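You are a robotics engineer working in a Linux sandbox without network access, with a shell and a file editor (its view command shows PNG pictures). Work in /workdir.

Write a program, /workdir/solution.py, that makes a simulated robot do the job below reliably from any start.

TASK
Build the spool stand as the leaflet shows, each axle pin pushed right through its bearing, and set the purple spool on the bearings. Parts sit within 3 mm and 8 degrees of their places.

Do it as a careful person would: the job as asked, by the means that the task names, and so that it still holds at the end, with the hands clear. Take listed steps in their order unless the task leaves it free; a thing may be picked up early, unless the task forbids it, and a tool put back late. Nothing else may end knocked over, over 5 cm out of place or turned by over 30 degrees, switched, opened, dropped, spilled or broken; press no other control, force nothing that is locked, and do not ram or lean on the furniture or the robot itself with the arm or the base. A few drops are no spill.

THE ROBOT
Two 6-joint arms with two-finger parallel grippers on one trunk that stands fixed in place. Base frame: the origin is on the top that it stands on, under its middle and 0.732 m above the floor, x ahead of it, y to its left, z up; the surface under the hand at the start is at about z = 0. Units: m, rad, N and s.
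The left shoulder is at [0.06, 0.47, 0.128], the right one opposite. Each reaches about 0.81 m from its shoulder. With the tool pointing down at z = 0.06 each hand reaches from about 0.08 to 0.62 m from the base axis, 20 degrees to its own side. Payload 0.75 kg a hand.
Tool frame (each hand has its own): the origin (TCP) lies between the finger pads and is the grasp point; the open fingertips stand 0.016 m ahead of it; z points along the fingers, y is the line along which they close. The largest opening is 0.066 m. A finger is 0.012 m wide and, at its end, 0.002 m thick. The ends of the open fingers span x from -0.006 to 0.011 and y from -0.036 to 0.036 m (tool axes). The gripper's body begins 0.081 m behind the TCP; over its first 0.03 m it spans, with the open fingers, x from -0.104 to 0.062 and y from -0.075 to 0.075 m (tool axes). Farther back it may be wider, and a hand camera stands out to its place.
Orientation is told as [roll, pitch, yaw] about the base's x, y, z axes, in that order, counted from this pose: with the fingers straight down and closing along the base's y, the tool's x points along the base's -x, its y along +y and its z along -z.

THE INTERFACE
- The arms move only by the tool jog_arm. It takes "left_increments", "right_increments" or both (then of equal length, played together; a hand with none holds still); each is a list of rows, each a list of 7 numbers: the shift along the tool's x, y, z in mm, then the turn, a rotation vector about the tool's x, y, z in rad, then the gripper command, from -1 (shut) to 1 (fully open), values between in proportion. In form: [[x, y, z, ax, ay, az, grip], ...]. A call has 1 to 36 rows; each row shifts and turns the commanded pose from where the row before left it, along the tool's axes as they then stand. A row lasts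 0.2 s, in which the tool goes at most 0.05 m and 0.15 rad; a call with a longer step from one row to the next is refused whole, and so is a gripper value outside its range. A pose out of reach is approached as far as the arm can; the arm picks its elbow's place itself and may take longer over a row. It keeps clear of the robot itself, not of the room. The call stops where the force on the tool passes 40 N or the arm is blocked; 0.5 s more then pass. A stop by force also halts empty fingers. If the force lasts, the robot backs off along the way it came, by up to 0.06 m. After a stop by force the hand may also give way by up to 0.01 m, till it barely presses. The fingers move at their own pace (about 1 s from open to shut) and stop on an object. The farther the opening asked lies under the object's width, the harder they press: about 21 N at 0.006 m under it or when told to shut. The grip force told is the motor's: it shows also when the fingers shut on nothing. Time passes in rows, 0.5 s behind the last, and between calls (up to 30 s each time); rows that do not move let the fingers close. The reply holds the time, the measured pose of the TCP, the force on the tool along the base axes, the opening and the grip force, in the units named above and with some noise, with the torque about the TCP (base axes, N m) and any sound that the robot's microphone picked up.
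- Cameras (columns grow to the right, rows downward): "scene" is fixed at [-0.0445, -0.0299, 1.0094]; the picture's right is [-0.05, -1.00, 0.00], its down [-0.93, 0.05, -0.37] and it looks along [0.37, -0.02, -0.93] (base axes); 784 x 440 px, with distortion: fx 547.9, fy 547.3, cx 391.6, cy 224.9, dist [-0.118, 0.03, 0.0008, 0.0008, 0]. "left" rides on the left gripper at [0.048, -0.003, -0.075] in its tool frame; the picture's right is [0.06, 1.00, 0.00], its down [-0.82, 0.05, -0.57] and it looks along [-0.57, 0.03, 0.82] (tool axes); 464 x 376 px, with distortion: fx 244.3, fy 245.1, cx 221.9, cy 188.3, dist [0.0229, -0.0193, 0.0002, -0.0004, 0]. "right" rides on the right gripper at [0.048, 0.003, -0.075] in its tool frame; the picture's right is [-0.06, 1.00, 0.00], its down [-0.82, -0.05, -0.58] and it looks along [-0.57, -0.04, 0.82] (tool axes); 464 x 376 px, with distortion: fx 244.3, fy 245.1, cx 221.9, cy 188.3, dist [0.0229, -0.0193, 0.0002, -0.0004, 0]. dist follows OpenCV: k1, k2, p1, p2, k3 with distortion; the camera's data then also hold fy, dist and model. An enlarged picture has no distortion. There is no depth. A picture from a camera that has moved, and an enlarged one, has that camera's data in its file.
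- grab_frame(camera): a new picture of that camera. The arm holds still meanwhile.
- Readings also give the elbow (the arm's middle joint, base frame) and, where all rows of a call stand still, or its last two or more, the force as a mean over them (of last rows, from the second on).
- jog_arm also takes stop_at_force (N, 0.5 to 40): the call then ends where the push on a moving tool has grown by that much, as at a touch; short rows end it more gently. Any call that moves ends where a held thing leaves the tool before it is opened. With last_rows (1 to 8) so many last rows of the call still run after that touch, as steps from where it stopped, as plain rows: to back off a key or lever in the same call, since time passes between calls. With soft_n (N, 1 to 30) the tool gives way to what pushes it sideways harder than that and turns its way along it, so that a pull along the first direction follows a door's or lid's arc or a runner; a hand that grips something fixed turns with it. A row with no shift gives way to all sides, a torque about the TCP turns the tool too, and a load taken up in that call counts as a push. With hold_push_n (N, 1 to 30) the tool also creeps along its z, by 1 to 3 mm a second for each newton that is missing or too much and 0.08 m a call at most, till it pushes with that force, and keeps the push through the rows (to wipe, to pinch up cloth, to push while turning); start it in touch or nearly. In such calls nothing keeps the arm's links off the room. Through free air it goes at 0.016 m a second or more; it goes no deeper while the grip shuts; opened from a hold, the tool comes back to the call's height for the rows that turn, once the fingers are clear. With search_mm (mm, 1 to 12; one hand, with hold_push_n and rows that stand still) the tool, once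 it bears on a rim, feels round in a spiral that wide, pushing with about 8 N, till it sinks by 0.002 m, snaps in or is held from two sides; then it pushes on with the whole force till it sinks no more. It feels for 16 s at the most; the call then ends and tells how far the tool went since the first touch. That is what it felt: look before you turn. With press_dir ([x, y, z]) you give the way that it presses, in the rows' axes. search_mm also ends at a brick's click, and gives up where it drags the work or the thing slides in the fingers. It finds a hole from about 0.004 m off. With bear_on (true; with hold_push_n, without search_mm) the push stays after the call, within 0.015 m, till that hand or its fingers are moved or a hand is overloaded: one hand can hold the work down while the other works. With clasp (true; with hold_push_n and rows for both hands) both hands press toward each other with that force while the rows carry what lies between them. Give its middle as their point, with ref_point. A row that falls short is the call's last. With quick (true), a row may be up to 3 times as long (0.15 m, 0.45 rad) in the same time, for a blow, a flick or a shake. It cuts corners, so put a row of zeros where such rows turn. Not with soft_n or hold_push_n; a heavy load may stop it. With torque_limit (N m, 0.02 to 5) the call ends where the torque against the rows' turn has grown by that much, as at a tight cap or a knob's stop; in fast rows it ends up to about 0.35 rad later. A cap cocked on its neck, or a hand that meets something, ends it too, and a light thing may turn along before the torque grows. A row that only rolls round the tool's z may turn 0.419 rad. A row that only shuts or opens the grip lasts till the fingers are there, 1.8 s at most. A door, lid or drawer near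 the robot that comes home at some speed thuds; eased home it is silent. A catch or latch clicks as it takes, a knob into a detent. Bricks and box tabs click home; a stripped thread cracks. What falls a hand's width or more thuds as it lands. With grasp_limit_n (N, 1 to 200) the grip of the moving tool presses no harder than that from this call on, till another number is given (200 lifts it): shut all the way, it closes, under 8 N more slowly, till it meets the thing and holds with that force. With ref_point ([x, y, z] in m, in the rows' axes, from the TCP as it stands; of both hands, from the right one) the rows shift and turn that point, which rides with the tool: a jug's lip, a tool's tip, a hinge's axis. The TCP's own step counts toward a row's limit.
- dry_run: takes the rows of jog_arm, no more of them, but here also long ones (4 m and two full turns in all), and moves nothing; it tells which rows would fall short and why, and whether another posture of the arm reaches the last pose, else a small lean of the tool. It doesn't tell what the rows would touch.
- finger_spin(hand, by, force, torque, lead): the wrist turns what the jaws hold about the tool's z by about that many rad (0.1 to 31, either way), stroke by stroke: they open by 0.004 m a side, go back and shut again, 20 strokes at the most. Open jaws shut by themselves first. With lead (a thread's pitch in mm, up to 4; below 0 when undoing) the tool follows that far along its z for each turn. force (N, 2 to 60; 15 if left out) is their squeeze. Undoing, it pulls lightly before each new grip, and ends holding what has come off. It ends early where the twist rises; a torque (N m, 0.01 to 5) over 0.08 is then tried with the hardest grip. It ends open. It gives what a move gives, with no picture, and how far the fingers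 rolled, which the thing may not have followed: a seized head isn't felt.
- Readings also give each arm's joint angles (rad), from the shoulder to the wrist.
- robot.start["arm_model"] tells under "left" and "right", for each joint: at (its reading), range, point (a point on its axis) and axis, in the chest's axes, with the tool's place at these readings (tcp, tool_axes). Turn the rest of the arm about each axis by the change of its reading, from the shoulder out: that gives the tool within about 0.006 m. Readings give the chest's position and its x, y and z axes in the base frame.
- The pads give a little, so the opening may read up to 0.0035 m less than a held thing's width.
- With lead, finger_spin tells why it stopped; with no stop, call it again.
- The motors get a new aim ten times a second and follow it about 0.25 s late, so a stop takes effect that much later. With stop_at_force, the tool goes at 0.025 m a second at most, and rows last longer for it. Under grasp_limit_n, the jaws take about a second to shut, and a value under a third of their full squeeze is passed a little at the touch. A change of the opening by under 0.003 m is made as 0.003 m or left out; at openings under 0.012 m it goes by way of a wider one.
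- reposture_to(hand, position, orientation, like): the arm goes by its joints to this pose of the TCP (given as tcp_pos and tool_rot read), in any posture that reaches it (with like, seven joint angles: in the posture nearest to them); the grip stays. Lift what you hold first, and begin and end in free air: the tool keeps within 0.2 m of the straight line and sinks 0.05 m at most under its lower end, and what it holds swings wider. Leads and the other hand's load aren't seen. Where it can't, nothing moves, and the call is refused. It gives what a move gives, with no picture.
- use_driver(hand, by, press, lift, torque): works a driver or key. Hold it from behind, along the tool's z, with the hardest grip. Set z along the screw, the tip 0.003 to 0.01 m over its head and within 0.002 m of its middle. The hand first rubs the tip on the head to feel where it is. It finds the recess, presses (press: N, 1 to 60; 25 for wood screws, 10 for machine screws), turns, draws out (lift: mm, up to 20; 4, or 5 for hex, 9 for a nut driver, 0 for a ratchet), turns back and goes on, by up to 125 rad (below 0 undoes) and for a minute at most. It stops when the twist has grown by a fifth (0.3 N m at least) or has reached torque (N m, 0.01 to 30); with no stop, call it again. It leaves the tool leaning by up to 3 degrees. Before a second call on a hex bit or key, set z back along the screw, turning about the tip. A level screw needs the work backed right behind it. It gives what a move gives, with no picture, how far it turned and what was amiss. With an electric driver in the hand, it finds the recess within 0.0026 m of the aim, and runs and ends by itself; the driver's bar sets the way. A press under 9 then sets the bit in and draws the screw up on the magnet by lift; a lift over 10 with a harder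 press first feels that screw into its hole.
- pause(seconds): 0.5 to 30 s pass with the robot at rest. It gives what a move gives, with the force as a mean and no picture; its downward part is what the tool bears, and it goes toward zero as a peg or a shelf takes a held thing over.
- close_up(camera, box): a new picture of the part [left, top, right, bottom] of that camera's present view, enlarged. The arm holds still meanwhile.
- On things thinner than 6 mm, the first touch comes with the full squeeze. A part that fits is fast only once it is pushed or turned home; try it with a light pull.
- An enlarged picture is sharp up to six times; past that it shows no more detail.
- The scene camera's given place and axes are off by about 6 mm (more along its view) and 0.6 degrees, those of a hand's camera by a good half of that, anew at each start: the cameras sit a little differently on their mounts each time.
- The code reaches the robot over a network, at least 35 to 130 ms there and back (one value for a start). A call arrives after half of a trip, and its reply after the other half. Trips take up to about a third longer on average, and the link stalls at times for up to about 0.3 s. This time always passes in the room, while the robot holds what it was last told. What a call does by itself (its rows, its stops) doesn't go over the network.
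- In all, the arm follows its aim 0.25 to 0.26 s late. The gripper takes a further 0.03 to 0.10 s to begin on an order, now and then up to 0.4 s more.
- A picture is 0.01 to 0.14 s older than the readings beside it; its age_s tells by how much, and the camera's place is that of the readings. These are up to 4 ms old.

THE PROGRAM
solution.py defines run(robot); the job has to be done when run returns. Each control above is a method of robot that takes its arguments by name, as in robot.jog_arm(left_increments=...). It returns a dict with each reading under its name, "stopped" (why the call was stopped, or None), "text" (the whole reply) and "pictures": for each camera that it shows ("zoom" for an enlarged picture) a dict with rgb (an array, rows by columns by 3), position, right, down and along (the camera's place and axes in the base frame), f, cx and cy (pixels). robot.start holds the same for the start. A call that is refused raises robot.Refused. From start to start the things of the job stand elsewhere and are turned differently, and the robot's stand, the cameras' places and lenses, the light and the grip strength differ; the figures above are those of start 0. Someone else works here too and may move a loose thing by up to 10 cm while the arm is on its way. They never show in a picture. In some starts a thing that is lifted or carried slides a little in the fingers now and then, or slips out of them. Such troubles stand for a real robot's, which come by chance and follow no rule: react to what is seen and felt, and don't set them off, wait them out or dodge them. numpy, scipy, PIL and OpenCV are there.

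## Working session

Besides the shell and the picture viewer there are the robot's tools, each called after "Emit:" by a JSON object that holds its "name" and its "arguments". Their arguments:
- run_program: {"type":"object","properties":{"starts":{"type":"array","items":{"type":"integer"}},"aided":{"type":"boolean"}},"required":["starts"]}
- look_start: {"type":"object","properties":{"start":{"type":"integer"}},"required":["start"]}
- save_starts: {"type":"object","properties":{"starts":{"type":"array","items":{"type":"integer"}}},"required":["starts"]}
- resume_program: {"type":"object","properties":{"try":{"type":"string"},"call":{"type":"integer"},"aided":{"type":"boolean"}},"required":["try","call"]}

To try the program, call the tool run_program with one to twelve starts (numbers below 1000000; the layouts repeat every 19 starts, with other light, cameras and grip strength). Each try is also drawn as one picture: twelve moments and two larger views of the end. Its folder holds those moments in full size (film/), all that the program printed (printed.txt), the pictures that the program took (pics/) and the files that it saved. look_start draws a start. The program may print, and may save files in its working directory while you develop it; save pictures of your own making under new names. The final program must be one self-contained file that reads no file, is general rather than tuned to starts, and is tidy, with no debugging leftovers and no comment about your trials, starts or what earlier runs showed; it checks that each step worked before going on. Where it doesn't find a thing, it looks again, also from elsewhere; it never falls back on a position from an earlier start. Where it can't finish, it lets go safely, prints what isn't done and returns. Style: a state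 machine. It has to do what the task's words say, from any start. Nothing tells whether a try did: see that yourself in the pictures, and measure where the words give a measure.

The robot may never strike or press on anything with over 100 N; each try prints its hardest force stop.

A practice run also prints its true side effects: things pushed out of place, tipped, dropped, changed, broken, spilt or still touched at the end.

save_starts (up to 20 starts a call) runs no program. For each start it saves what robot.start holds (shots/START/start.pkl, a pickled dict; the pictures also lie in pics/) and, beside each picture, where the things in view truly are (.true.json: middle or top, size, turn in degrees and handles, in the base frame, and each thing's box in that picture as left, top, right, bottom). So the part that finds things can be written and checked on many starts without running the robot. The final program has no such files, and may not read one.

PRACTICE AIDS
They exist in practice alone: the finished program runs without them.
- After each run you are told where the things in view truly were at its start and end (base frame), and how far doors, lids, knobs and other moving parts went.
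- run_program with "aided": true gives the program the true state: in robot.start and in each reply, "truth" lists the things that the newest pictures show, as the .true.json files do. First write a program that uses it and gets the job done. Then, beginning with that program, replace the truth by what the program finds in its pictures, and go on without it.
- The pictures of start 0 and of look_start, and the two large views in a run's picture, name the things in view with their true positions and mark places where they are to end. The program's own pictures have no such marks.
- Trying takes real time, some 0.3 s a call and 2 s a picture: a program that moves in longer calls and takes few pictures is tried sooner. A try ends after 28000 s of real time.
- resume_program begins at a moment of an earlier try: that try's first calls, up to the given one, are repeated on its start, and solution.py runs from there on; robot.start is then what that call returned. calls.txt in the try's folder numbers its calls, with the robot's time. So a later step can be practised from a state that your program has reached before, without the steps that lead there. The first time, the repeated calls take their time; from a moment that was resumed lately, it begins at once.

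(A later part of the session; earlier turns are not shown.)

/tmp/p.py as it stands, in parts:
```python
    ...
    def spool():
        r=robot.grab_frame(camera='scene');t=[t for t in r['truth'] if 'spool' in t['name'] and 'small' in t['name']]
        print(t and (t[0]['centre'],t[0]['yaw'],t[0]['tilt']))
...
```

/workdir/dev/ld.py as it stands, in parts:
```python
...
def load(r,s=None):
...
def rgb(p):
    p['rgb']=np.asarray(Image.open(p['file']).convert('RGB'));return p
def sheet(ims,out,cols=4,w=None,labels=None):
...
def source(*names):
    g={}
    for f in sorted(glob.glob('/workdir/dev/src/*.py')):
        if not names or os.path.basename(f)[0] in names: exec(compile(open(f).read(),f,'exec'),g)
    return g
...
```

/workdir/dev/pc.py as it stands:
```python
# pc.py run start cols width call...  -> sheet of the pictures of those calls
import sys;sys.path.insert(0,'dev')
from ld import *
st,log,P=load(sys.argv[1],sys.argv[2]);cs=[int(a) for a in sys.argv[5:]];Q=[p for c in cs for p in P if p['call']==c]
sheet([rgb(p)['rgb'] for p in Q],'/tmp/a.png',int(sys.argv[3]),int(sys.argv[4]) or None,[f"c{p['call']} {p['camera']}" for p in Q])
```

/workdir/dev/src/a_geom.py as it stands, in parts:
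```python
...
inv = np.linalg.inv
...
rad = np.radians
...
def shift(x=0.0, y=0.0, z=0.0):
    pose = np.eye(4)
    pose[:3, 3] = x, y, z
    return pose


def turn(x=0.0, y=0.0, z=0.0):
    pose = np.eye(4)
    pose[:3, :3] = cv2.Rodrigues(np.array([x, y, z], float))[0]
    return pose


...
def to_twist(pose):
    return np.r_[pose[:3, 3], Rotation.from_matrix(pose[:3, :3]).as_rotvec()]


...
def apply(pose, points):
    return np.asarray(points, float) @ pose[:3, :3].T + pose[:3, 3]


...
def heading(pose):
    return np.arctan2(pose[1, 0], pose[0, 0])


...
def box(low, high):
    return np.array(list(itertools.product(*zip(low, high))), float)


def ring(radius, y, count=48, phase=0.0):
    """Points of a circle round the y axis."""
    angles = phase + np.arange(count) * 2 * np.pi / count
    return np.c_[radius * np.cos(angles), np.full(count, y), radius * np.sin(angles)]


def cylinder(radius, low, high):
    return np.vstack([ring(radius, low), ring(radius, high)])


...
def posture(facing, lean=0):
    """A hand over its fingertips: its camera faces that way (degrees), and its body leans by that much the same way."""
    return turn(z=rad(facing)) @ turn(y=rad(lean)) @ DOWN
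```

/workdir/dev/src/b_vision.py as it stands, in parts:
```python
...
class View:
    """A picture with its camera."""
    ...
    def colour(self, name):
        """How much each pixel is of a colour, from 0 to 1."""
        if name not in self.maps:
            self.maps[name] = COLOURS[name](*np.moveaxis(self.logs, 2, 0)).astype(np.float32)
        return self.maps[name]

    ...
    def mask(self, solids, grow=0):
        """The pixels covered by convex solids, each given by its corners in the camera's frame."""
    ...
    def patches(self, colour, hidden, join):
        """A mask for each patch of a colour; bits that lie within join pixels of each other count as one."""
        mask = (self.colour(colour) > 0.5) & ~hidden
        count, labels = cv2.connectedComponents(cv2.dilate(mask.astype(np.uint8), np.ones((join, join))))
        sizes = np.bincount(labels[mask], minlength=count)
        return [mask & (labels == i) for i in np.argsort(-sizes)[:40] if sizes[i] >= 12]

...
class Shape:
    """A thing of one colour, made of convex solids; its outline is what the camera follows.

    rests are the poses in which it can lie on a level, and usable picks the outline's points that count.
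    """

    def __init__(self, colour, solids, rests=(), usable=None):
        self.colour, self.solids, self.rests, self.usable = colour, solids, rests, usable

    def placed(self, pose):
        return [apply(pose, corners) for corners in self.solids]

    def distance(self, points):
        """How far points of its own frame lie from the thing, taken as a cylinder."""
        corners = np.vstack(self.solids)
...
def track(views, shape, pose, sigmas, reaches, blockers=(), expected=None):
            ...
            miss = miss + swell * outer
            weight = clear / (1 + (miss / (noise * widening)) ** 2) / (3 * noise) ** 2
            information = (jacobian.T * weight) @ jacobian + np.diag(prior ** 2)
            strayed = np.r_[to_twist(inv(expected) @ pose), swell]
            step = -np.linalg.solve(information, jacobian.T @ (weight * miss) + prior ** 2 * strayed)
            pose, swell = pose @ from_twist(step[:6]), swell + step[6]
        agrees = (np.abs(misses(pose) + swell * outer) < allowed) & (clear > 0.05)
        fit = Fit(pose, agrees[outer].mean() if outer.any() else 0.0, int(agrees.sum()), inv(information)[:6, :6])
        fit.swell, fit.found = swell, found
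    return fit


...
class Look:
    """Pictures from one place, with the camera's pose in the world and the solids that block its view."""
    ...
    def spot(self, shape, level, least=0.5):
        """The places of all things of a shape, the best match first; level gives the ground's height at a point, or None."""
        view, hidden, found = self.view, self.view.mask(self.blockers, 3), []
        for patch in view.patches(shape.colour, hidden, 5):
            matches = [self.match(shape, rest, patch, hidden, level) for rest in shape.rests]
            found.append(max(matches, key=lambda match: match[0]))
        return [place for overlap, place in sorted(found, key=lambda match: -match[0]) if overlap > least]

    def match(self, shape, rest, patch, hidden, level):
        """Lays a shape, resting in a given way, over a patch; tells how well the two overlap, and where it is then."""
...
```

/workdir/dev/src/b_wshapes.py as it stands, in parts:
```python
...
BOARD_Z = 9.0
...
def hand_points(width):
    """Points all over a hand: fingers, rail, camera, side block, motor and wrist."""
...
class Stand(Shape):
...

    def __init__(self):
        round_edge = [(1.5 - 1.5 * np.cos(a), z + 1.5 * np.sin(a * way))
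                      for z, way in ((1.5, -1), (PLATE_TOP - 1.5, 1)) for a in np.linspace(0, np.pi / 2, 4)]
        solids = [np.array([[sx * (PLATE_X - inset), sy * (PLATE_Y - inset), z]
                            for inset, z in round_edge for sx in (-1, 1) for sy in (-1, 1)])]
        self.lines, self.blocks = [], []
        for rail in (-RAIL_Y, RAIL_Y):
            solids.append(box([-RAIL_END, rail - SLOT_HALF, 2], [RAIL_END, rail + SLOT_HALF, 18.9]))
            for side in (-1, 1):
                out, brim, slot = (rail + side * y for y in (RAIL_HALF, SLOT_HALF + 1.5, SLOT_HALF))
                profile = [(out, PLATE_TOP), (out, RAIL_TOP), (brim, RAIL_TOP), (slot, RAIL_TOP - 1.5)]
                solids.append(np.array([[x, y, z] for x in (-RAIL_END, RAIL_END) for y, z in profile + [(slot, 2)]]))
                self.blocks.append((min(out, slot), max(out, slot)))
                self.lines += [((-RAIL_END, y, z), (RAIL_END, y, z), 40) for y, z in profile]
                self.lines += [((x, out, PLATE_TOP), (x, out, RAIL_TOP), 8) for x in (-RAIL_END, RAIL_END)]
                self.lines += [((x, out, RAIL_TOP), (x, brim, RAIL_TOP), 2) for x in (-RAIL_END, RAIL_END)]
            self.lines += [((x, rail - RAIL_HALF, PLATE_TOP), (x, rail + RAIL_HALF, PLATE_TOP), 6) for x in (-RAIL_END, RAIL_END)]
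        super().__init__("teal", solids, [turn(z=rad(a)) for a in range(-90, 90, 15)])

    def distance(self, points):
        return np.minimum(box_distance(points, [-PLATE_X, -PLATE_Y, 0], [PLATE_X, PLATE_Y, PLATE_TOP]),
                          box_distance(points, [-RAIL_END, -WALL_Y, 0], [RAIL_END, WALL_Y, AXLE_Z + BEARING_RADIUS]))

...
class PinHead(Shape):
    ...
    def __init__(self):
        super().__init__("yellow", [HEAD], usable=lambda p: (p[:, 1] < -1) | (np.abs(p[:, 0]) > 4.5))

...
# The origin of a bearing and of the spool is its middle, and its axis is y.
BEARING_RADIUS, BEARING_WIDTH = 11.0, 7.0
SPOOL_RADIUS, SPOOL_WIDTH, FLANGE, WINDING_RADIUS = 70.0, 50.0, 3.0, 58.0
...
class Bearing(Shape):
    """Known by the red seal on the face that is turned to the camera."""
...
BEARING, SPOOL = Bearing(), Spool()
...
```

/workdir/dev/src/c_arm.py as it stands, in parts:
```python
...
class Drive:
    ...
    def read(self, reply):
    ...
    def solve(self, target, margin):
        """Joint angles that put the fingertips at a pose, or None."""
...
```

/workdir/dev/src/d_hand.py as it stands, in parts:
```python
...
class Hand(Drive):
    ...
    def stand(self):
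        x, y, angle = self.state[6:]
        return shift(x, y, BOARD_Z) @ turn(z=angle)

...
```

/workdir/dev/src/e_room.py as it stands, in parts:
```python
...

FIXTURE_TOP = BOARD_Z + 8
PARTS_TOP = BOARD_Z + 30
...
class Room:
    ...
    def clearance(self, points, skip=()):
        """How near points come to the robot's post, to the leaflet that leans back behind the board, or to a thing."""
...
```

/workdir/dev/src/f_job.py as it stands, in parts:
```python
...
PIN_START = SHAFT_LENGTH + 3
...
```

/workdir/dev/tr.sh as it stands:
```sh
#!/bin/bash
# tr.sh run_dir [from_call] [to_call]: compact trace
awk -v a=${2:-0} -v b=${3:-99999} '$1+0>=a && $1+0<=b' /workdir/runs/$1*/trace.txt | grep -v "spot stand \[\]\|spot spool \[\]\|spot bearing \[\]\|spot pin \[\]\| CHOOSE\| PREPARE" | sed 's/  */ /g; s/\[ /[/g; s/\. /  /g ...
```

View /workdir/runs/015_start9/film.png

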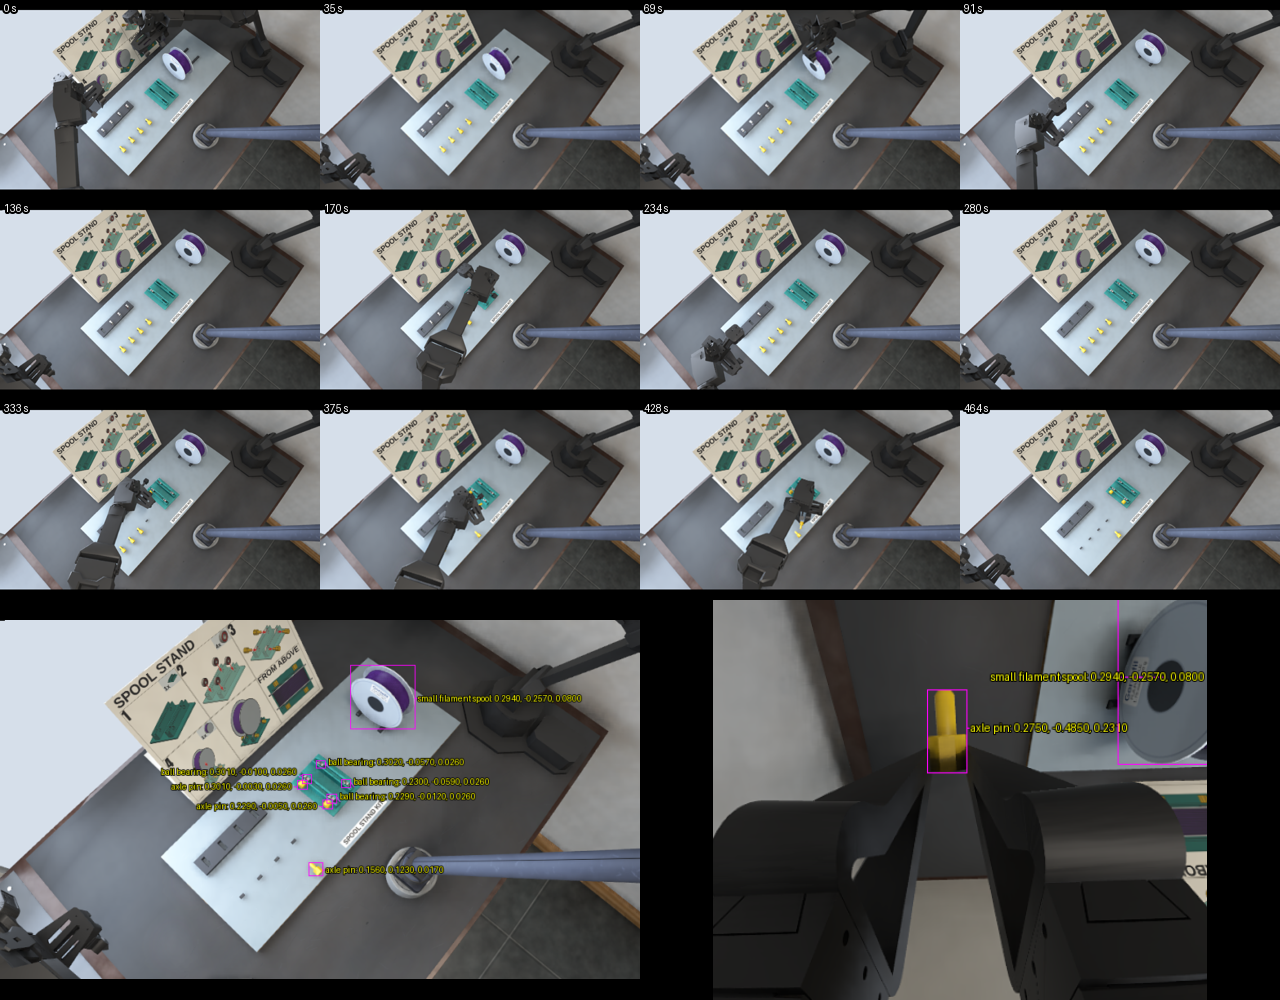

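```bash
cd /workdir; dev/tr.sh 015_start9 50 72; echo ...; dev/tr.sh 015_start9 199 311
```

```text
50 find stand 0.98 62 at [261.8 -28.3 9 0 -0 0.7] moved [-0.7 -0 0 0 -0 0.7]
50 find spool 0.95 39 at [295 -263.4 79 0.1 0 3.6] moved [-2.7 1.2 -0 0.1 0 3.6]
50 LOCATE left t 
53 spot bearing [(334, 263, 20, 0)]
53 find bearing 0.73 112 at [333.7 261.8 19.3 0.3 0 0.4] moved [-0 -1 -0.7 0.3 0 0.4]
53 GRASP left t 
55 settle True [0.3 -0.3 0 0.1 -0.1 0 ] q [0.64 0.15 2.06 -0.03 0.94 0.68]
56 grip 0 -> 6.6
57 go [-0.1 -2.4 0.5 -0.2 0.1 0 ] w 6.6 [-5.8 5.1 -4 ]
57 SEAT_BEARING left t 107.6
59 find stand 0.99 331 at [262.6 -30.4 8.7 0.2 -0.1 0.3] moved [0.9 -2.1 -0.3 0.2 -0.1 -0.4]
62 settle True [-0.2 -0 -0.2 -0.1 0.1 0 ] q [1.11 0.7 1.05 -0.04 1.4 1.14]
63 go [-1.8 1.2 -6.7 0.5 0.4 -0 ] w 6.6 [6.4 -13 3.8]
63 !! Trouble('the bearing did not go into the slot')
63 RECOVER left t 117.5
64 go [-0.7 -0.4 -0.4 0.1 0.2 0 ] w 6.6 [-1 1.8 -2.9]
65 find stand 0.81 52 at [261.9 -27.8 9 0 -0 1.1] moved [2.6 -2.3 0 0 -0 1.1]
65 find spool 0.95 39 at [294.6 -264.6 79 0.1 0 3.5] moved [-2.2 1.2 -0 0.1 0 3.5]
65 SEAT_BEARING left t 
67 find stand 0.99 329 at [263.1 -30.3 8.8 0.2 -0 0.8] moved [0.5 0.3 -0.2 0.2 -0 0.5]
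68 settle True [-0.6 -0.2 0.1 0 0.1 -0 ] q [1.1 0.7 1.05 -0.04 1.4 1.15]
69 go [-0.9 -0.6 -0.7 -0.1 0.1 -0 ] w 6.6 [1.8 -3.8 -0.1]
70 grip 20 -> 19.8
71 CHECK_BEARING left t 128.5
72 find stand 1.0 390 at [263.1 -30 9 0.2 -0.2 1 ] moved [0 0.4 0 0.2 -0.2 0.3]
...
199 find spool 0.95 39 at [294.7 -263.8 79 0.1 0 3.2] moved [-1.4 1.1 -0 0.1 0 3.2]
199 SEARCH left t 
201 rack [326.75 184.36 9 ]
202 spot pin [(214, 159, 16, -90), (215, 106, 16, -90), (213, 211, 16, -90), (213, 263, 16, -90)]
203 find stand 0.97 61 at [261.9 -26.9 9 0 -0.1 1.8] moved [-0.4 -0.5 0 0 -0.1 1.8]
203 find spool 0.95 39 at [294.6 -263.8 79 0.1 0 3.2] moved [-1.9 1.2 -0 0.1 0 3.2]
203 LOCATE left t 
206 spot pin [(216, 103, 16, -90)]
206 find pin 1.0 180 at [216.1 102.7 18.3 0 -0.1 -90.1] moved [0 0 1.8 0.1 -0.1 -0.1]
206 GRASP left t 
208 settle True [-0.7 -0.4 -0.1 -0.1 0 0.1] q [1.38 0.27 1.97 -0.48 0.89 -1.45]
209 grip 0 -> 14.1
210 go [-0.9 1 0.2 -0.2 0.2 -0.2] w 14.1 [1.9 -7.4 -0.1]
210 INSERT_PIN left t 296.2
214 find pin 1.0 168 at [296.7 30.7 31.7 -0.1 -0.8 -178.1] moved [-0 0.7 0 0.4 -0 0.7]
214 find stand 0.99 470 at [261.8 -28.5 9.4 -0.1 0.3 0.8] moved [-1 -0.1 0.4 -0.1 0.3 -0.3]
214 pin in hand [-0 -0.5 -0.5 0.4 -0 0.7] tip at hole [0.1 -10.6 4.8] [0.4 0.2 1.2]
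216 settle True [0.4 -0.2 0.5 0.5 -0.1 0 ] q [0.99 0.41 1.7 0.25 0.76 2.42]
218 find pin 1.0 167 at [296.1 23.1 26.6 -0.6 -1.4 -179.3] moved [0 0 -0.1 0.3 -0 -0 ]
218 find stand 0.95 602 at [261.7 -28.7 9.5 -0.3 0.1 0.7] moved [-0 -0.4 0.5 -0.3 0.1 0 ]
218 pin in hand [-0 -0.5 -0.5 0.8 -0.1 0.7] tip at hole [1 -3.3 -0.3] [0.6 -0.3 0 ]
221 settle True [0.2 -0.2 -0.3 -0.4 0.5 -0.4] q [1 0.41 1.69 0.21 0.77 2.46]
223 find pin 1.0 167 at [296 22.9 27.2 0.5 0.1 -178.9] moved [0 0 0 0.1 -0 -0.1]
223 find stand 0.98 615 at [261.7 -28.4 9.5 -0.3 0 0.7] moved [-0 0.2 0.5 -0.3 0 0 ]
223 pin in hand [0 -0.5 -0.5 0.9 -0.1 0.6] tip at hole [0.9 -2.7 -0.1] [-0.4 0.3 0.4]
224 go [-0.7 0.8 -0.1 0.2 0 -0.3] w 14.1 [0.1 0.6 1 ]
225 find stand 0.99 402 at [260.8 -31.8 8.8 -0.3 0.3 -0.7] moved [-0.8 -3.5 -0.2 -0.3 0.3 -1.4]
226 grip 26 -> 26.0
227 CHECK_PIN left t 321.5
228 find stand 0.99 397 at [260.9 -31.9 8.7 -0.2 0.4 -0.8] moved [0.1 -0.2 -0.3 -0.2 0.4 -0 ]
229 find head 0.99 173 at [297.2 1.4 27 -1.4 0.5 -179.5] moved [0.2 -2.3 0.7 -0.4 -0.6 1.4]
229 PUSH_PIN_HOME left t 
232 settle True [0.6 0 0.4 0.2 -0 0.2] q [0.99 0.42 1.68 0.25 0.77 2.41]
233 go [-1.2 0 0.1 0.1 -0.2 -0.2] w 0.0 [6.5 -8.3 0.5]
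235 CHECK_PIN left t 331.9
236 find stand 1.0 399 at [260.8 -33.6 8.7 0 0.3 -1.7] moved [-0 -1.8 -0.3 0 0.3 -0.9]
237 find head 0.99 174 at [298.3 -3.1 26.9 8.1 0.1 178.2] moved [-0.4 -0.2 0.5 0.2 -4.9 0.1]
238 find stand 0.89 57 at [261.4 -32.1 9 0 -0 -0.3] moved [2.4 2 0 0 -0 -0.3]
238 find spool 0.95 39 at [294.6 -263.8 79 0.1 0 3.1] moved [-1.7 1 -0 0.1 0 3.1]
238 LOCATE left t 
249 find spool 0.95 39 at [294.6 -263.7 79 0.1 0 3 ] moved [-1.4 1 -0 0.1 0 3 ]
249 LOCATE left t 
252 spot pin [(217, 206, 16, -90)]
252 find pin 1.0 183 at [217.1 206.5 18.8 0 -0.2 -90.4] moved [-0.1 -0.1 2.3 0.1 -0.1 -0.4]
252 GRASP left t 
255 settle True [-0.8 -0 -0.1 0.3 0.2 -0.3] q [1.3 -0 2.36 -0.54 0.76 -1.43]
256 grip 0 -> 14.1
257 go [0.3 1.3 -1.4 0.1 0.1 -0 ] w 14.1 [-0.8 2.1 -2.4]
257 INSERT_PIN left t 367.2
261 find pin 1.0 170 at [227.3 25.4 28.5 -0.6 1.4 179.1] moved [0 1.1 -0.2 0.9 0.2 0.4]
261 find stand 1.0 356 at [260.5 -33.8 9.1 -0.1 0 -1.7] moved [-0.4 -0.2 0.1 -0.1 0 0 ]
261 pin in hand [0 0.4 -0.4 0.9 0.2 0.4] tip at hole [-1.3 -10.1 1.8] [0.8 0.4 0.8]
263 settle True [0.1 0.7 -0.4 0.3 0.1 0.3] q [1.14 0.34 1.82 0.21 0.7 2.54]
265 find pin 1.0 169 at [225.1 17.7 27.2 -0.2 0.9 178 ] moved [0 0 -0 0.2 0.1 0 ]
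265 find stand 1.0 540 at [260.5 -33.9 9.5 -0.3 -0 -1.8] moved [0 -0.1 0.5 -0.3 -0 -0.1]
265 pin in hand [0 0.4 -0.4 1 0.3 0.4] tip at hole [1 -2.3 0.2] [0.2 0.1 -0.3]
267 settle True [0.2 0 0.2 0.1 0.1 0 ] q [1.14 0.33 1.83 0.21 0.7 2.55]
269 find pin 1.0 169 at [225.3 18.4 26.6 -0.1 0.8 178.3] moved [0 0 0 0 0 -0.]
269 find stand 1.0 525 at [260.6 -33.6 9.4 -0.3 -0 -1.8] moved [0.1 0.1 0.4 -0.3 -0 0 ]
269 pin in hand [0 0.4 -0.4 1.1 0.3 0.4] tip at hole [0.9 -2.8 -0.4] [0.1 0 0 ]
270 go [-0.8 -0.5 -0.3 0.1 -0.2 -0.1] w 14.1 [-1.5 3 -2.2]
271 find stand 0.77 281 at [261.8 -37.8 9.1 -1.3 -0.3 0 ] moved [1.4 -4.2 0.1 -1.3 -0.3 1.8]
272 grip 26 -> 26.0
273 CHECK_PIN left t 392.7
274 find stand 0.9 353 at [261.7 -38.1 8.4 -0.3 0.2 -0.1] moved [-0.1 -0.6 -0.6 -0.3 0.2 -0.1]
275 find head 1.0 173 at [225.7 -2.5 27 0.9 -0.9 178.4] moved [0.3 -4 0.7 -0.9 -0.4 -1.4]
275 PUSH_PIN_HOME left t 
277 settle True [0.2 0.7 0.1 0 -0 0.1] q [1.15 0.34 1.82 0.19 0.68 2.6 ]
278 go [-1.3 0 -0.2 -0.1 0.1 0.2] w 0.0 [-2.4 7.5 -2.7]
280 CHECK_PIN left t 401.7
282 find stand 0.89 376 at [261.1 -40.1 9.3 -0.4 0.1 1 ] moved [-0.7 -2.2 0.3 -0.4 0.1 1.1]
283 find head 0.94 168 at [224.8 -9.1 27.6 -17.9 -0.3 -178 ] moved [-0.3 -0 0.6 -0.3 -11.4 0.1]
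284 find spool 0.95 39 at [294.7 -263.7 79 0.1 0 3 ] moved [-1.5 1.1 -0 0.1 0 3 ]
285 LOCATE left t 
289 spot pin [(218, 258, 16, -90)]
289 find pin 0.99 171 at [218.3 258.4 18.7 -0 -0.1 -90.4] moved [-0.1 0.1 2.2 0 -0.1 -0.4]
289 GRASP left t 
291 settle True [0.5 -0.7 0.7 -0.3 -0.1 0.1] q [1.24 -0.14 2.53 -0.55 0.72 -1.49]
292 grip 0 -> 14.1
293 go [-0.6 -0.3 -0.2 -0.2 0.2 0.1] w 14.1 [-1.5 0.6 0.1]
293 RELAY_PIN left t 422.9
295 settle True [-1.1 0.4 -1 0.1 -0.1 0.2] q [1.26 0.56 1.42 0.04 1.51 0.23]
296 go [-0.4 0.8 -1.1 0 -0.1 0.1] w 14.1 [-0.1 -0.7 -0.6]
297 grip 30 -> 29.9
299 find spool 0.95 39 at [294.7 -263.6 79 0.1 0 3 ] moved [-1.1 0.9 -0 0.1 0 3 ]
299 LOCATE right t 
303 spot pin [(162, 86, 16, 30)]
303 find pin 1.0 170 at [161.8 86.6 17.1 -0.1 -0.1 28.6] moved [0.1 0.1 0.6 -0.1 -0 -1.4]
303 GRASP right t 
306 settle True [-0.8 0.8 -0.8 0.3 0.1 0.3] q [1.28 0.63 1.34 0.33 0.9 2.17]
307 grip 0 -> 14.1
308 go [0.6 -0.7 0.4 -0.2 -0 -0.1] w 14.1 [1 3 -2.7]
308 INSERT_PIN right t 454.8
308 !! Trouble('the right hand has no room or reach for its next step')
308 RECOVER right t 454.8
309 go [0.3 0.2 -0.2 -0.2 -0 -0 ] w 14.1 [0.2 -0.3 -1.2]
310 INSERT_PIN right t 
310 !! Trouble('the right hand has no room or reach for its next step')
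310 FINISH right t 
```

```bash
cd /workdir; dev/tr.sh 015_start5 28 140 | grep -v "find spool\|find stand 0.[0-9]* [0-9][0-9] " | head -70
```

```text
33 spot bearing [(386, 123, 20, 0)]
34 find stand 1.0 49 at [316.5 -24 9 -0 -0 0.1] moved [-0.7 -0.4 0 -0 -0 0.1]
34 LOCATE left t 
37 spot bearing [(386, 125, 20, 0)]
37 find bearing 0.69 107 at [385.9 123.4 19.6 0.3 -0 -0.1] moved [0.1 -1.2 -0.4 0.3 -0 -0.1]
37 GRASP left t 
39 settle True [-0.6 -0.9 -0.4 -0 0.1 -0 ] q [0.81 0.53 1.46 0.01 1.16 0.74]
40 grip 0 -> 6.8
41 go [1.9 -1.1 0.8 -0.2 -0.2 0.1] w 6.8 [-9.1 9.7 -4.4]
41 SEAT_BEARING left t 74.5
43 find stand 0.98 341 at [317.8 -23.6 8.7 0.3 0.2 0.1] moved [1.3 0.4 -0.4 0.3 0.2 -0.1]
45 settle True [0.3 -0.4 -0.2 0.1 0.2 -0 ] q [1.01 0.8 0.86 0.01 1.48 0.94]
46 go [-0 0.2 -3 0.1 0 0 ] w 6.8 [-14.2 20.7 -3.3]
46 !! Trouble('the bearing did not go into the slot')
46 RECOVER left t 81.7
47 go [0.3 -1.1 -0.3 -0.1 0.1 -0 ] w 6.8 [-4.9 9.2 -3.4]
48 SEAT_BEARING left t 
50 find stand 0.97 327 at [317.7 -23.5 9 0.3 0.1 0.3] moved [-0.2 0.4 -0 0.3 0.1 0.1]
57 settle True [-0.6 -0.7 -0 0.5 -0.2 0.1] q [1 0.8 0.87 0.02 1.48 0.94]
58 go [-0.1 -0.2 1.6 0 0 0.1] w 6.8 [-2.4 1.3 -2.5]
59 grip 20 -> 19.7
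60 CHECK_BEARING left t 99.7
61 find stand 0.95 366 at [317.8 -23.5 8.7 0.2 0 0.5] moved [-0 0.3 -0.3 0.2 0 0.2]
62 shows_seated_bearing True [0 1.]
63 SEARCH left t 
65 rack [387.4 190.61 9 ]
104 spot bearing [(387, 171, 20, 0)]
105 find stand 1.0 49 at [316.5 -23.4 9 0 -0 0.3] moved [-0.2 -0.8 0 0 -0 0.3]
105 LOCATE left t 
108 spot bearing [(386, 173, 20, 0)]
108 find bearing 0.67 104 at [386 171.6 19.5 0.2 0 -0.1] moved [0 -1.1 -0.5 0.2 0 -0.1]
108 GRASP left t 
111 settle True [-0.3 -0 -0.2 -0.3 -0.4 -0.1] q [0.74 0.43 1.62 0.01 1.1 0.67]
112 grip 0 -> 6.8
113 go [0.9 0.6 0.3 0 -0.1 -0.1] w 6.8 [-4.6 4 -4.1]
113 SEAT_BEARING left t 144.7
115 find stand 0.92 310 at [317.8 -23.1 8.7 0.1 -0.2 0.5] moved [0 0.5 -0.3 0.1 -0.2 0 ]
119 settle True [1.1 -0.3 0.2 -0.1 -0.2 -0.1] q [1.13 0.65 1.15 0.01 1.35 1.07]
120 go [0.1 1.4 0.7 0.2 -0.1 -0.1] w 6.8 [2.4 -5.8 -0.4]
121 grip 20 -> 19.7
122 CHECK_BEARING left t 157.4
123 find stand 0.9 386 at [318.2 -23.8 8.7 -0 -0.2 0.7] moved [0.5 -0.7 -0.3 -0 -0.2 0.2]
124 shows_seated_bearing True [0 1.]
125 SEARCH left t 
127 rack [387.4 190.61 9 ]
```

```bash
cd /workdir; cat > dev/ck.py <<'E'
# offline restore of a checkpoint: from ck import *; g,job=ck('015_start9',308)
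import sys;sys.path.insert(0,'/workdir/dev')
from ld import *
import io
def ck(run,call):
    g=source();name,b=pickle.load(open(f'/workdir/runs/{run}/ck.pkl','rb'))[call];job=g['Job'].__new__(g['Job'])
    class U(pickle.Unpickler):
        def persistent_load(s,p): return {'robot':lambda:None,'none':lambda:None,'method':lambda:getattr(job,p[1]),'refused':lambda:Exception,'g':lambda:g[p[1]]}[p[0]]()
    job.__dict__.update(U(io.BytesIO(b)).load())
    return g,job
E
cat > /tmp/t.py <<'E'
import sys;sys.path.insert(0,'/workdir/dev')
from ck import *
g,job=ck('015_start9',308);globals().update({k:v for k,v in g.items() if k[0]!='_'})
hand,pocket,room=job.hand,job.pocket,job.room
hole = room.stand.place @ pocket.hole
for back in (0,PIN_START,PIN_START+8):
    pose=hole @ shift(0, -back, 2) @ inv(hand.held)
    P=apply(pose,hand_points(24));d=SPOOL.distance(apply(inv(room.spool.place),P))
    print(back,to_twist(pose),room.clearance(P,[room.stand]),d.min(),hand_points(24)[d.argmin()],P[d.argmin()],hand.solve(pose,0.15),hand.solve(pose,-1))
print(to_twist(room.spool.place),to_twist(room.cradle),to_twist(room.stand.place),hand.chain.limits)
E
python3 /tmp/t.py
```

```text
0 [297.75 -79.13  27.11  -2.01  -2.05  -0.35] -8.004667948962066 -8.004667948962066 [-120.   21. -150.] [ 321.6  -242.8   127.02] [0.92 0.3  1.87 0.36 0.68 2.22] [0.92 0.3  1.87 0.36 0.68 2.22]
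19.55 [298.09 -98.67  27.11  -2.01  -2.05  -0.35] -22.53837247541287 -22.53837247541287 [-120.     21.   -135.33] [ 321.85 -257.33  113.24] [0.89 0.26 1.93 0.38 0.66 2.17] [0.89 0.26 1.93 0.38 0.66 2.17]
27.55 [ 298.23 -106.67   27.11   -2.01   -2.05   -0.35] -24.48096436439181 -24.48096436439181 [-120.    -21.   -120.67] [ 279.91 -261.05   99.46] [0.87 0.24 1.96 0.39 0.66 2.15] [0.87 0.24 1.96 0.39 0.66 2.15]
[ 290.51 -260.34   79.      0.      0.      0.02] [ 290.51 -260.34   79.      0.      0.      0.02] [261.06 -39.95   9.     0.     0.     0.02] [[-3.05  3.05]
 [-1.82  1.22]
 [ 0.03  3.11]
 [-3.05  3.05]
 [-1.83  2.2 ]
 [-3.05  3.05]]
```

```bash
cd /workdir; python3 - <<'E'
import sys;sys.path.insert(0,'dev')
from ld import *
st,log,P=load(15,5)
print([(p['call'],p['camera'][0],'z' if p['zoom'] else '') for p in P if 28<p['call']<110])
print(P[3]['truth'][:3] if P[3]['truth'] else None)
E
python3 dev/pc.py 15 5 4 390 32 33 36 37 66 67 69 70 71 72 104 108
```

```text
[(29, 's', 'z'), (30, 's', 'z'), (32, 'l', ''), (33, 'l', 'z'), (34, 's', ''), (36, 'l', ''), (37, 'l', 'z'), (43, 'l', ''), (48, 's', ''), (50, 'l', ''), (61, 'l', ''), (62, 'l', 'z'), (63, 's', ''), (65, 's', ''), (66, 's', ''), (67, 's', 'z'), (68, 's', 'z'), (70, 'l', ''), (71, 'l', 'z'), (72, 'l', 'z'), (74, 'l', ''), (75, 'l', 'z'), (76, 'l', 'z'), (78, 's', ''), (79, 's', 'z'), (80, 's', 'z'), (81, 's', 'z'), (82, 's', 'z'), (83, 's', 'z'), (84, 's', 'z'), (85, 's', 'z'), (86, 's', 'z'), (87, 's', 'z'), (88, 's', 'z'), (89, 's', 'z'), (90, 's', 'z'), (91, 's', 'z'), (92, 's', 'z'), (93, 's', 'z'), (94, 's', 'z'), (95, 's', 'z'), (96, 's', 'z'), (97, 's', 'z'), (98, 's', 'z'), (99, 's', 'z'), (100, 's', 'z'), (102, 'l', ''), (103, 'l', 'z'), (104, 'l', 'z'), (105, 's', ''), (107, 'l', ''), (108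, 'l', 'z')]
[{'name': 'ball bearing', 'centre': [0.384, 0.265, 0.02], 'size': [0.022, 0.022, 0.007], 'yaw': 0.0, 'tilt': 90, 'foot_top_z': [0.008, 0.032]}, {'name': 'axle pin', 'centre': [0.271, 0.265, 0.017], 'size': [0.015, 0.015, 0.031], 'yaw': -90.0, 'tilt': 90, 'foot_top_z': [0.009, 0.024]}, {'name': 'ball bearing', 'centre': [0.384, 0.217, 0.02], 'size': [0.022, 0.022, 0.007], 'yaw': 0.0, 'tilt': 90, 'foot_top_z': [0.008, 0.032]}]
```

View /tmp/a.png

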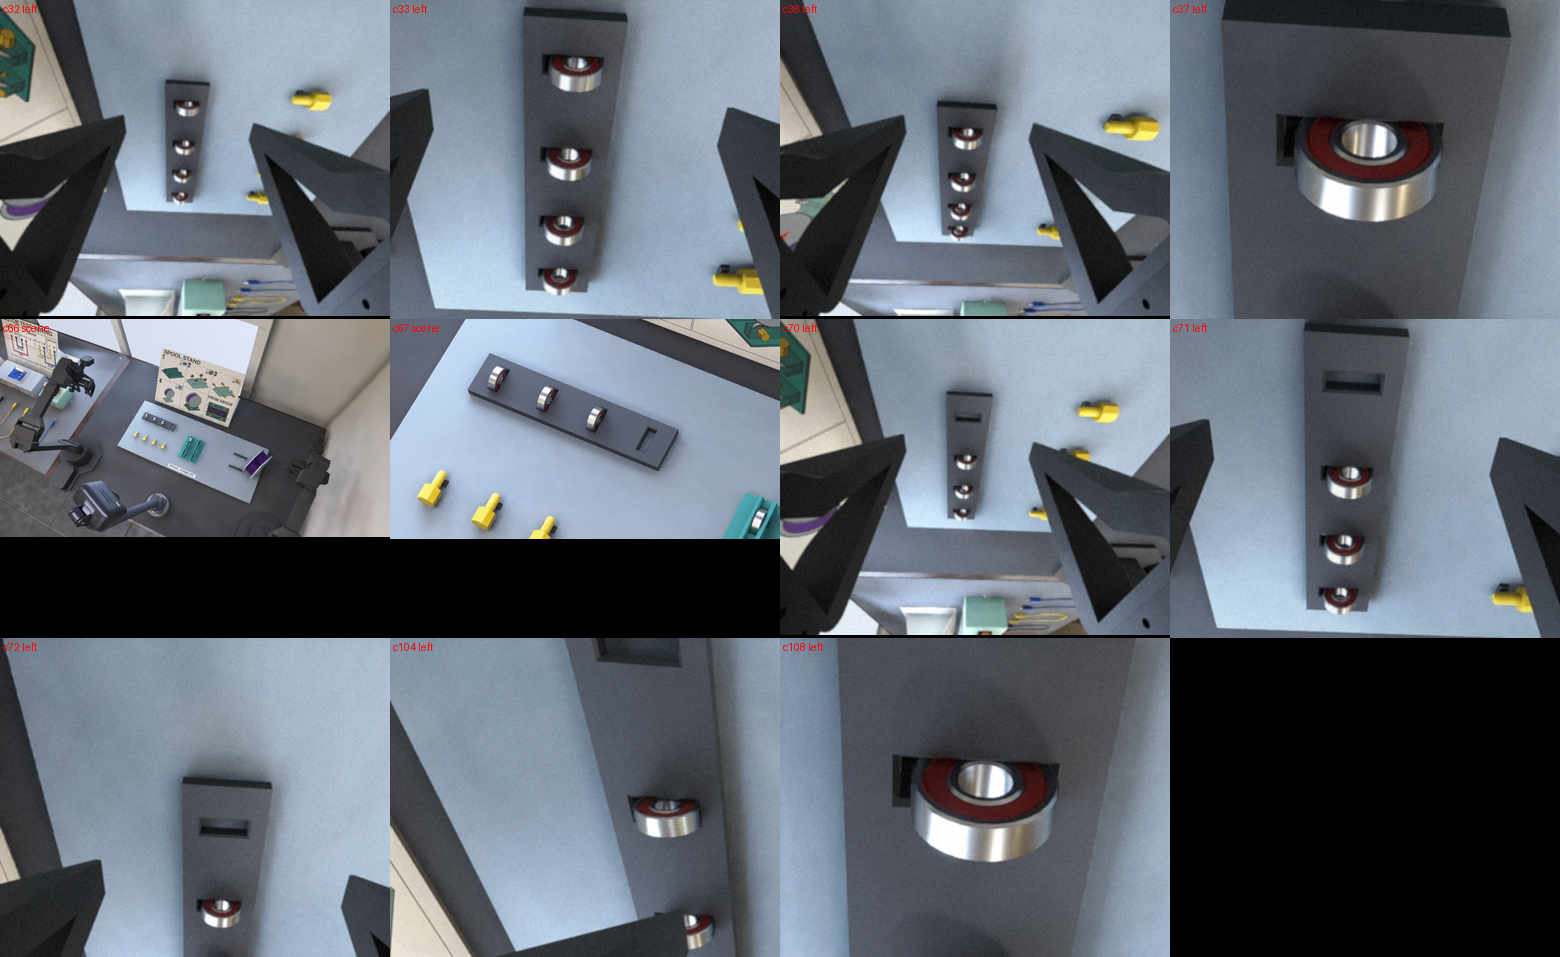

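```bash
cd /workdir; cat > /tmp/t.py <<'E'
import sys;sys.path.insert(0,'/workdir/dev')
from ld import *
g=source();globals().update({k:v for k,v in g.items() if k[0]!='_'})
ims=[];lab=[]
for r,s,cs in ((15,5,(33,71,67,75)),(15,9,(48,49,82,83))):
    st,log,P=load(r,s)
    if s==9: print([(p['call'],p['camera'][0],'z' if p['zoom'] else '') for p in P if 40<p['call']<90])
    for p in P:
        if p['call'] in cs:
            v=View(rgb(p));L=v.logs
            a=np.clip((L[...,0]-np.maximum(L[...,1],L[...,2]))*255/0.6,0,255).astype(np.uint8)
            o=np.dstack([a,a*0+(v.colour('red')*255).astype(np.uint8),a*0])
            ims.append(np.maximum(o,v.rgb//4));lab.append((s,p['call']))
sheet(ims,'/tmp/a.png',4,390,lab)
E
python3 /tmp/t.py
```

```text
[(41, 's', ''), (43, 's', ''), (44, 's', ''), (45, 's', 'z'), (46, 's', 'z'), (47, 's', 'z'), (49, 'l', ''), (50, 's', ''), (52, 'l', ''), (53, 'l', 'z'), (59, 'l', ''), (65, 's', ''), (67, 'l', ''), (72, 'l', ''), (73, 'l', 'z'), (74, 's', ''), (76, 's', ''), (77, 's', ''), (78, 's', 'z'), (79, 's', 'z'), (80, 's', 'z'), (82, 'l', ''), (83, 'l', 'z'), (84, 's', ''), (86, 'l', ''), (87, 'l', 'z'), (88, 's', '')]
```

View /tmp/a.png

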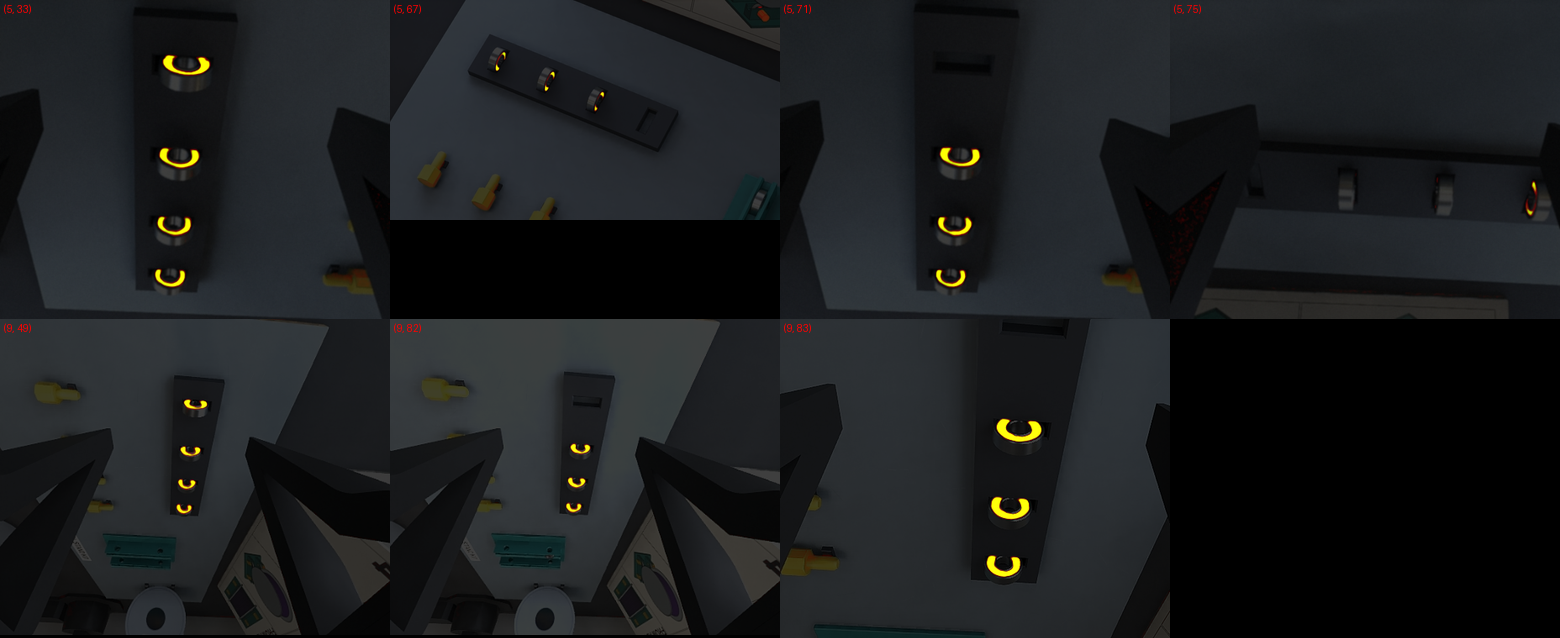

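```bash
cd /workdir; cat dev/layouts.py | head -12; cat > /tmp/t.py <<'E'
import sys;sys.path.insert(0,'/workdir/dev')
from ck import *
g,job=ck('015_start9',308);globals().update({k:v for k,v in g.items() if k[0]!='_'})
room=job.room;room.loose=[]
for h in job.hands: h.thing=None;h.body.zero=h.chain.zero
for p in room.pockets: p.has_pin=False
G=shift(0,-10,-3)@posture(-90,0)
def st(h,pose,skip,w):
    P=apply(pose,hand_points(w));c=room.clearance(P,skip);q=h.solve(pose,0.15)
    return '   -    ' if q is None else f'{q[2]:.2f}{q[5]:+.1f}'+('!' if c<10 else ' ')
for bx,by in ((215,25),(215,-25),(265,25),(265,-25),(315,25),(315,-25),(365,25),(365,-25)):
    room.stand.place=shift(bx,by,9);room.board=shift(bx+10,by,9);room.spool.place=shift(bx+30,by-230,79)
    print(bx,by)
    for h in job.hands:
        print('  ',h.name[0],' '.join(st(h,room.stand.place@p.hole@shift(0,-PIN_START-5,0)@G,[room.stand],24) for p in room.pockets),'| push',
          ' '.join(st(h,room.stand.place@p.hole@shift(0,-25,0)@posture(f,l),[room.stand],8) for p in room.pockets[2:] for f,l in((-90,15),(90,-28))),'| pins',
          ' '.join(st(h,shift(bx-44,by+134+52*i,16.5)@turn(z=-np.pi/2)@G,[],32) for i in range(4)))
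E
python3 /tmp/t.py
```

```text
BX=dict(zip(range(19),[(315,25),(215,25),(265,-25),(215,25),(215,-25),(315,-25),(265,-25),(315,25),(215,-25),(265,-25),(265,25),(365,-25),(215,-25),(365,-25),(315,25),(265,-25),(365,25),(215,25),(215,25)]))
SP=dict(zip(range(19),[(57,-239,7),(57,-309,-26),(21,-151,127),(12,-258,8),(11,-166,-97),(33,-314,66),(48,-144,165),(113,-245,0),(15,-166,61),(24,-131,85),(9,-125,104),(112,-97,174),(-21,-297,-171),(43,-168,-153),(0,-249,-14),(1,-206,-21),(13,-267,-161),(55,-165,-14),(105,-264,-83)]))
215 25
   l 1.73+2.7  1.85+2.8  0.99-0.4  1.15-0.2  | push    -        -     0.76-0.2!    -     | pins 2.14-1.9  2.32-1.9  2.49-2.0  2.63-2.1 
   r    -     0.70-0.2  1.51+2.7  1.63+2.9  | push 1.72+2.6! 1.90-0.9  1.84+2.8! 2.02-0.6  | pins    -        -        -        -    
215 -25
   l 1.51+2.7  1.63+2.9     -     0.70-0.2  | push    -        -        -        -     | pins 1.95-1.8  2.15-1.9  2.33-1.9  2.49-2.0 
   r 0.99-0.4  1.15-0.2  1.73+2.7  1.85+2.8  | push 1.91+2.5! 2.07-1.0  2.04+2.7! 2.20-0.8  | pins 0.56-1.7     -        -        -    
265 25
   l 1.61+2.6  1.77+2.7  0.80-0.4  1.05-0.3  | push    -        -     0.59-0.3!    -     | pins 2.07-2.0  2.24-2.1  2.40-2.2  2.53-2.3 
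   r    -     0.50-0.3  1.38+2.6  1.55+2.8  | push 1.60+2.5! 1.78-1.0  1.76+2.6! 1.94-0.8  | pins    -        -        -        -    
265 -25
   l 1.38+2.6  1.55+2.8     -     0.50-0.3  | push    -        -        -        -     | pins 1.88-2.0  2.08-2.0  2.25-2.1  2.40-2.2 
   r 0.80-0.4  1.05-0.3  1.61+2.6  1.77+2.7  | push 1.79+2.4! 1.95-1.1  1.96+2.5! 2.12-1.0  | pins    -        -        -        -    
315 25
   l 1.46+2.5  1.67+2.6  0.46-0.5  0.89-0.4  | push    -        -        -        -     | pins 1.97-2.1  2.14-2.2  2.29-2.3  2.41-2.5 
   r    -        -     1.22+2.5  1.44+2.7  | push 1.45+2.4! 1.63-1.0  1.66+2.5! 1.83-0.9  | pins    -        -        -        -    
315 -25
   l 1.22+2.5  1.44+2.7     -        -     | push    -        -        -        -     | pins 1.79-2.1  1.98-2.1  2.15-2.2  2.29-2.3 
   r 0.45-0.5  0.89-0.4  1.46+2.5  1.67+2.6  | push 1.65+2.3! 1.80-1.2  1.85+2.4! 2.01-1.1  | pins    -        -        -        -    
365 25
   l 1.27+2.4  1.53+2.5     -     0.65-0.5  | push    -        -        -        -     | pins 1.85-2.2  2.01-2.3  2.15-2.4  2.26-2.6 
   r    -        -     1.00+2.5  1.30+2.6  | push 1.26+2.3! 1.46-1.1  1.52+2.4! 1.70-1.0  | pins    -        -        -        -    
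365 -25
   l 1.00+2.5  1.30+2.6     -        -     | push    -        -        -        -     | pins 1.66-2.2  1.85-2.2  2.02-2.3  2.16-2.5 
   r    -     0.65-0.5  1.27+2.4  1.53+2.5  | push 1.47+2.2! 1.63-1.2  1.72+2.3! 1.87-1.1  | pins    -        -        -        -    
```

```bash
cd /workdir; python3 - <<'E'
import re
def sub(f,a,b,n=1):
    s=open(f).read();assert s.count(a)>=1,(f,a);assert n==0 or s.count(a)==n,(a,s.count(a));open(f,'w').write(s.replace(a,b))
V='dev/src/b_vision.py';S='dev/src/b_wshapes.py';J='dev/src/f_job.py';R='dev/src/e_room.py';A='dev/src/c_arm.py'
sub(V,'''    rests are the poses in which it can lie on a level, and usable picks the outline's points that count.
    """
''','''    rests are the poses in which it can lie on a level, and usable picks the outline's points that count.
    guises are the ways it may look: as it is, or with a part of it hidden in a fixture.
    """
''')
sub(V,'''self.usable = colour, solids, rests, usable
''','''self.usable = colour, solids, rests, usable
        self.guises = [self]
''')
sub(V,"matches = [self.match(shape, rest, patch, hidden, level) for rest in shape.rests]","matches = [self.match(guise, rest, patch, hidden, level) for guise in shape.guises for rest in guise.rests]")
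sub(V,"        fit.swell, fit.found = swell, found\n","")
sub(S,'''    def __init__(self):
        super().__init__("red", [cylinder(BEARING_RADIUS, -BEARING_WIDTH / 2, BEARING_WIDTH / 2)],
                         [shift(z=BEARING_RADIUS) @ turn(z=rad(a)) for a in range(-90, 90, 15)]
                         + [shift(z=BEARING_WIDTH / 2) @ turn(x=np.pi / 2)])

    def parts(self, eye):
        face = np.copysign(BEARING_WIDTH / 2, eye[1])
        return [ring(9.3, face)], [ring(6.0, face)]
''','''    def __init__(self, racked=False):
        upright = [shift(z=BEARING_RADIUS) @ turn(z=rad(a)) for a in range(-90, 90, 15)]
        flat = [] if racked else [shift(z=BEARING_WIDTH / 2) @ turn(x=np.pi / 2)]
        super().__init__("red", [cylinder(BEARING_RADIUS, -BEARING_WIDTH / 2, BEARING_WIDTH / 2)], upright + flat)
        self.racked = racked
        self.guises += [] if racked else [Bearing(racked=True)]

    def parts(self, eye):
        face = np.copysign(BEARING_WIDTH / 2, eye[1])
        rack = box([-12, face, -12], [12, face, RACK_TOP - BEARING_RADIUS])
        return [ring(9.3, face)], [ring(6.0, face)] + [rack] * self.racked
''')
sub(S,"BEARING_RADIUS, BEARING_WIDTH = 11.0, 7.0","BEARING_RADIUS, BEARING_WIDTH, RACK_TOP = 11.0, 7.0, 8.0")
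sub(R,"FIXTURE_TOP = BOARD_Z + 8","FIXTURE_TOP = BOARD_Z + RACK_TOP")
E
cat > /tmp/t.py <<'E'
import sys;sys.path.insert(0,'/workdir/dev')
from ld import *
import time
g=source();globals().update({k:v for k,v in g.items() if k[0]!='_'})
for r,s,cs in ((15,5,(32,33,37,70,71,67,75,104)),(15,9,(49,82,83,87,45,46))):
    st,log,P=load(r,s)
    for p in P:
        if p['call'] in cs:
            v=View(rgb(p));L=Look(v,v.pose);t=time.time();hidden=v.mask([])
            out=[]
            for patch in v.patches('red',hidden,5):
                m=max(((*L.match(gu,rest,patch,hidden,lambda p:9),gu.racked) for gu in BEARING.guises for rest in gu.rests),key=lambda m:m[0])
                if m[1] is not None: out.append((round(m[0],2),*m[1][:2,3].round().astype(int).tolist(),'up' if abs(m[1][2,1])>.7 else round(np.degrees(heading(m[1]))),int(m[2])))
            print(s,p['call'],round(time.time()-t,1),str(out).replace('np.float64','')[:200])
E
OMP_NUM_THREADS=1 python3 /tmp/t.py
```

```text
5 32 0.1 [((0.11), 395, 117, -75, 1)]
5 33 0.5 [((0.48), 385, 122, 0, 1), ((0.6), 388, 168, 0, 1), ((0.6), 391, 214, 0, 1), ((0.62), 394, 260, 0, 1)]
5 37 0.1 [((0.6), 385, 121, 0, 1)]
5 67 0.8 [((0.11), 378, 272, 30, 1), ((0.08), 397, 220, 60, 1), ((0.09), 379, 224, 15, 1), ((0.08), 397, 171, 60, 1), ((0.07), 393, 273, 30, 1), ((0.06), 384, 171, 45, 0)]
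5 70 0.0 []
5 71 0.4 [((0.52), 388, 168, 0, 1), ((0.58), 390, 214, 0, 1), ((0.56), 393, 260, 0, 1)]
5 75 0.1 [((0.06), 378, 250, 30, 1), ((0.06), 395, 252, 30, 1)]
5 104 0.3 [((0.42), 380, 169, 0, 0), ((0.21), 374, 212, 45, 1)]
9 45 0.3 [((0.13), 318, 133, -15, 1), ((0.05), 334, 132, 0, 1), ((0.05), 322, 187, -15, 0)]
9 46 0.4 [((0.17), 500, 125, -30, 0), ((0.08), 321, 133, 0, 1), ((0.06), 334, 132, -15, 1)]
9 49 0.5 [((0.45), 331, 271, 0, 0), ((0.53), 331, 228, 0, 1), ((0.63), 332, 184, 0, 1), ((0.66), 332, 141, 0, 1)]
9 82 0.4 [((0.52), 331, 228, 0, 1), ((0.59), 332, 184, 0, 1), ((0.62), 332, 140, 0, 1)]
9 83 0.4 [((0.59), 331, 227, 0, 1), ((0.64), 332, 183, 0, 1), ((0.68), 333, 140, 0, 1)]
9 87 0.1 [((0.58), 331, 126, 0, 1)]
```

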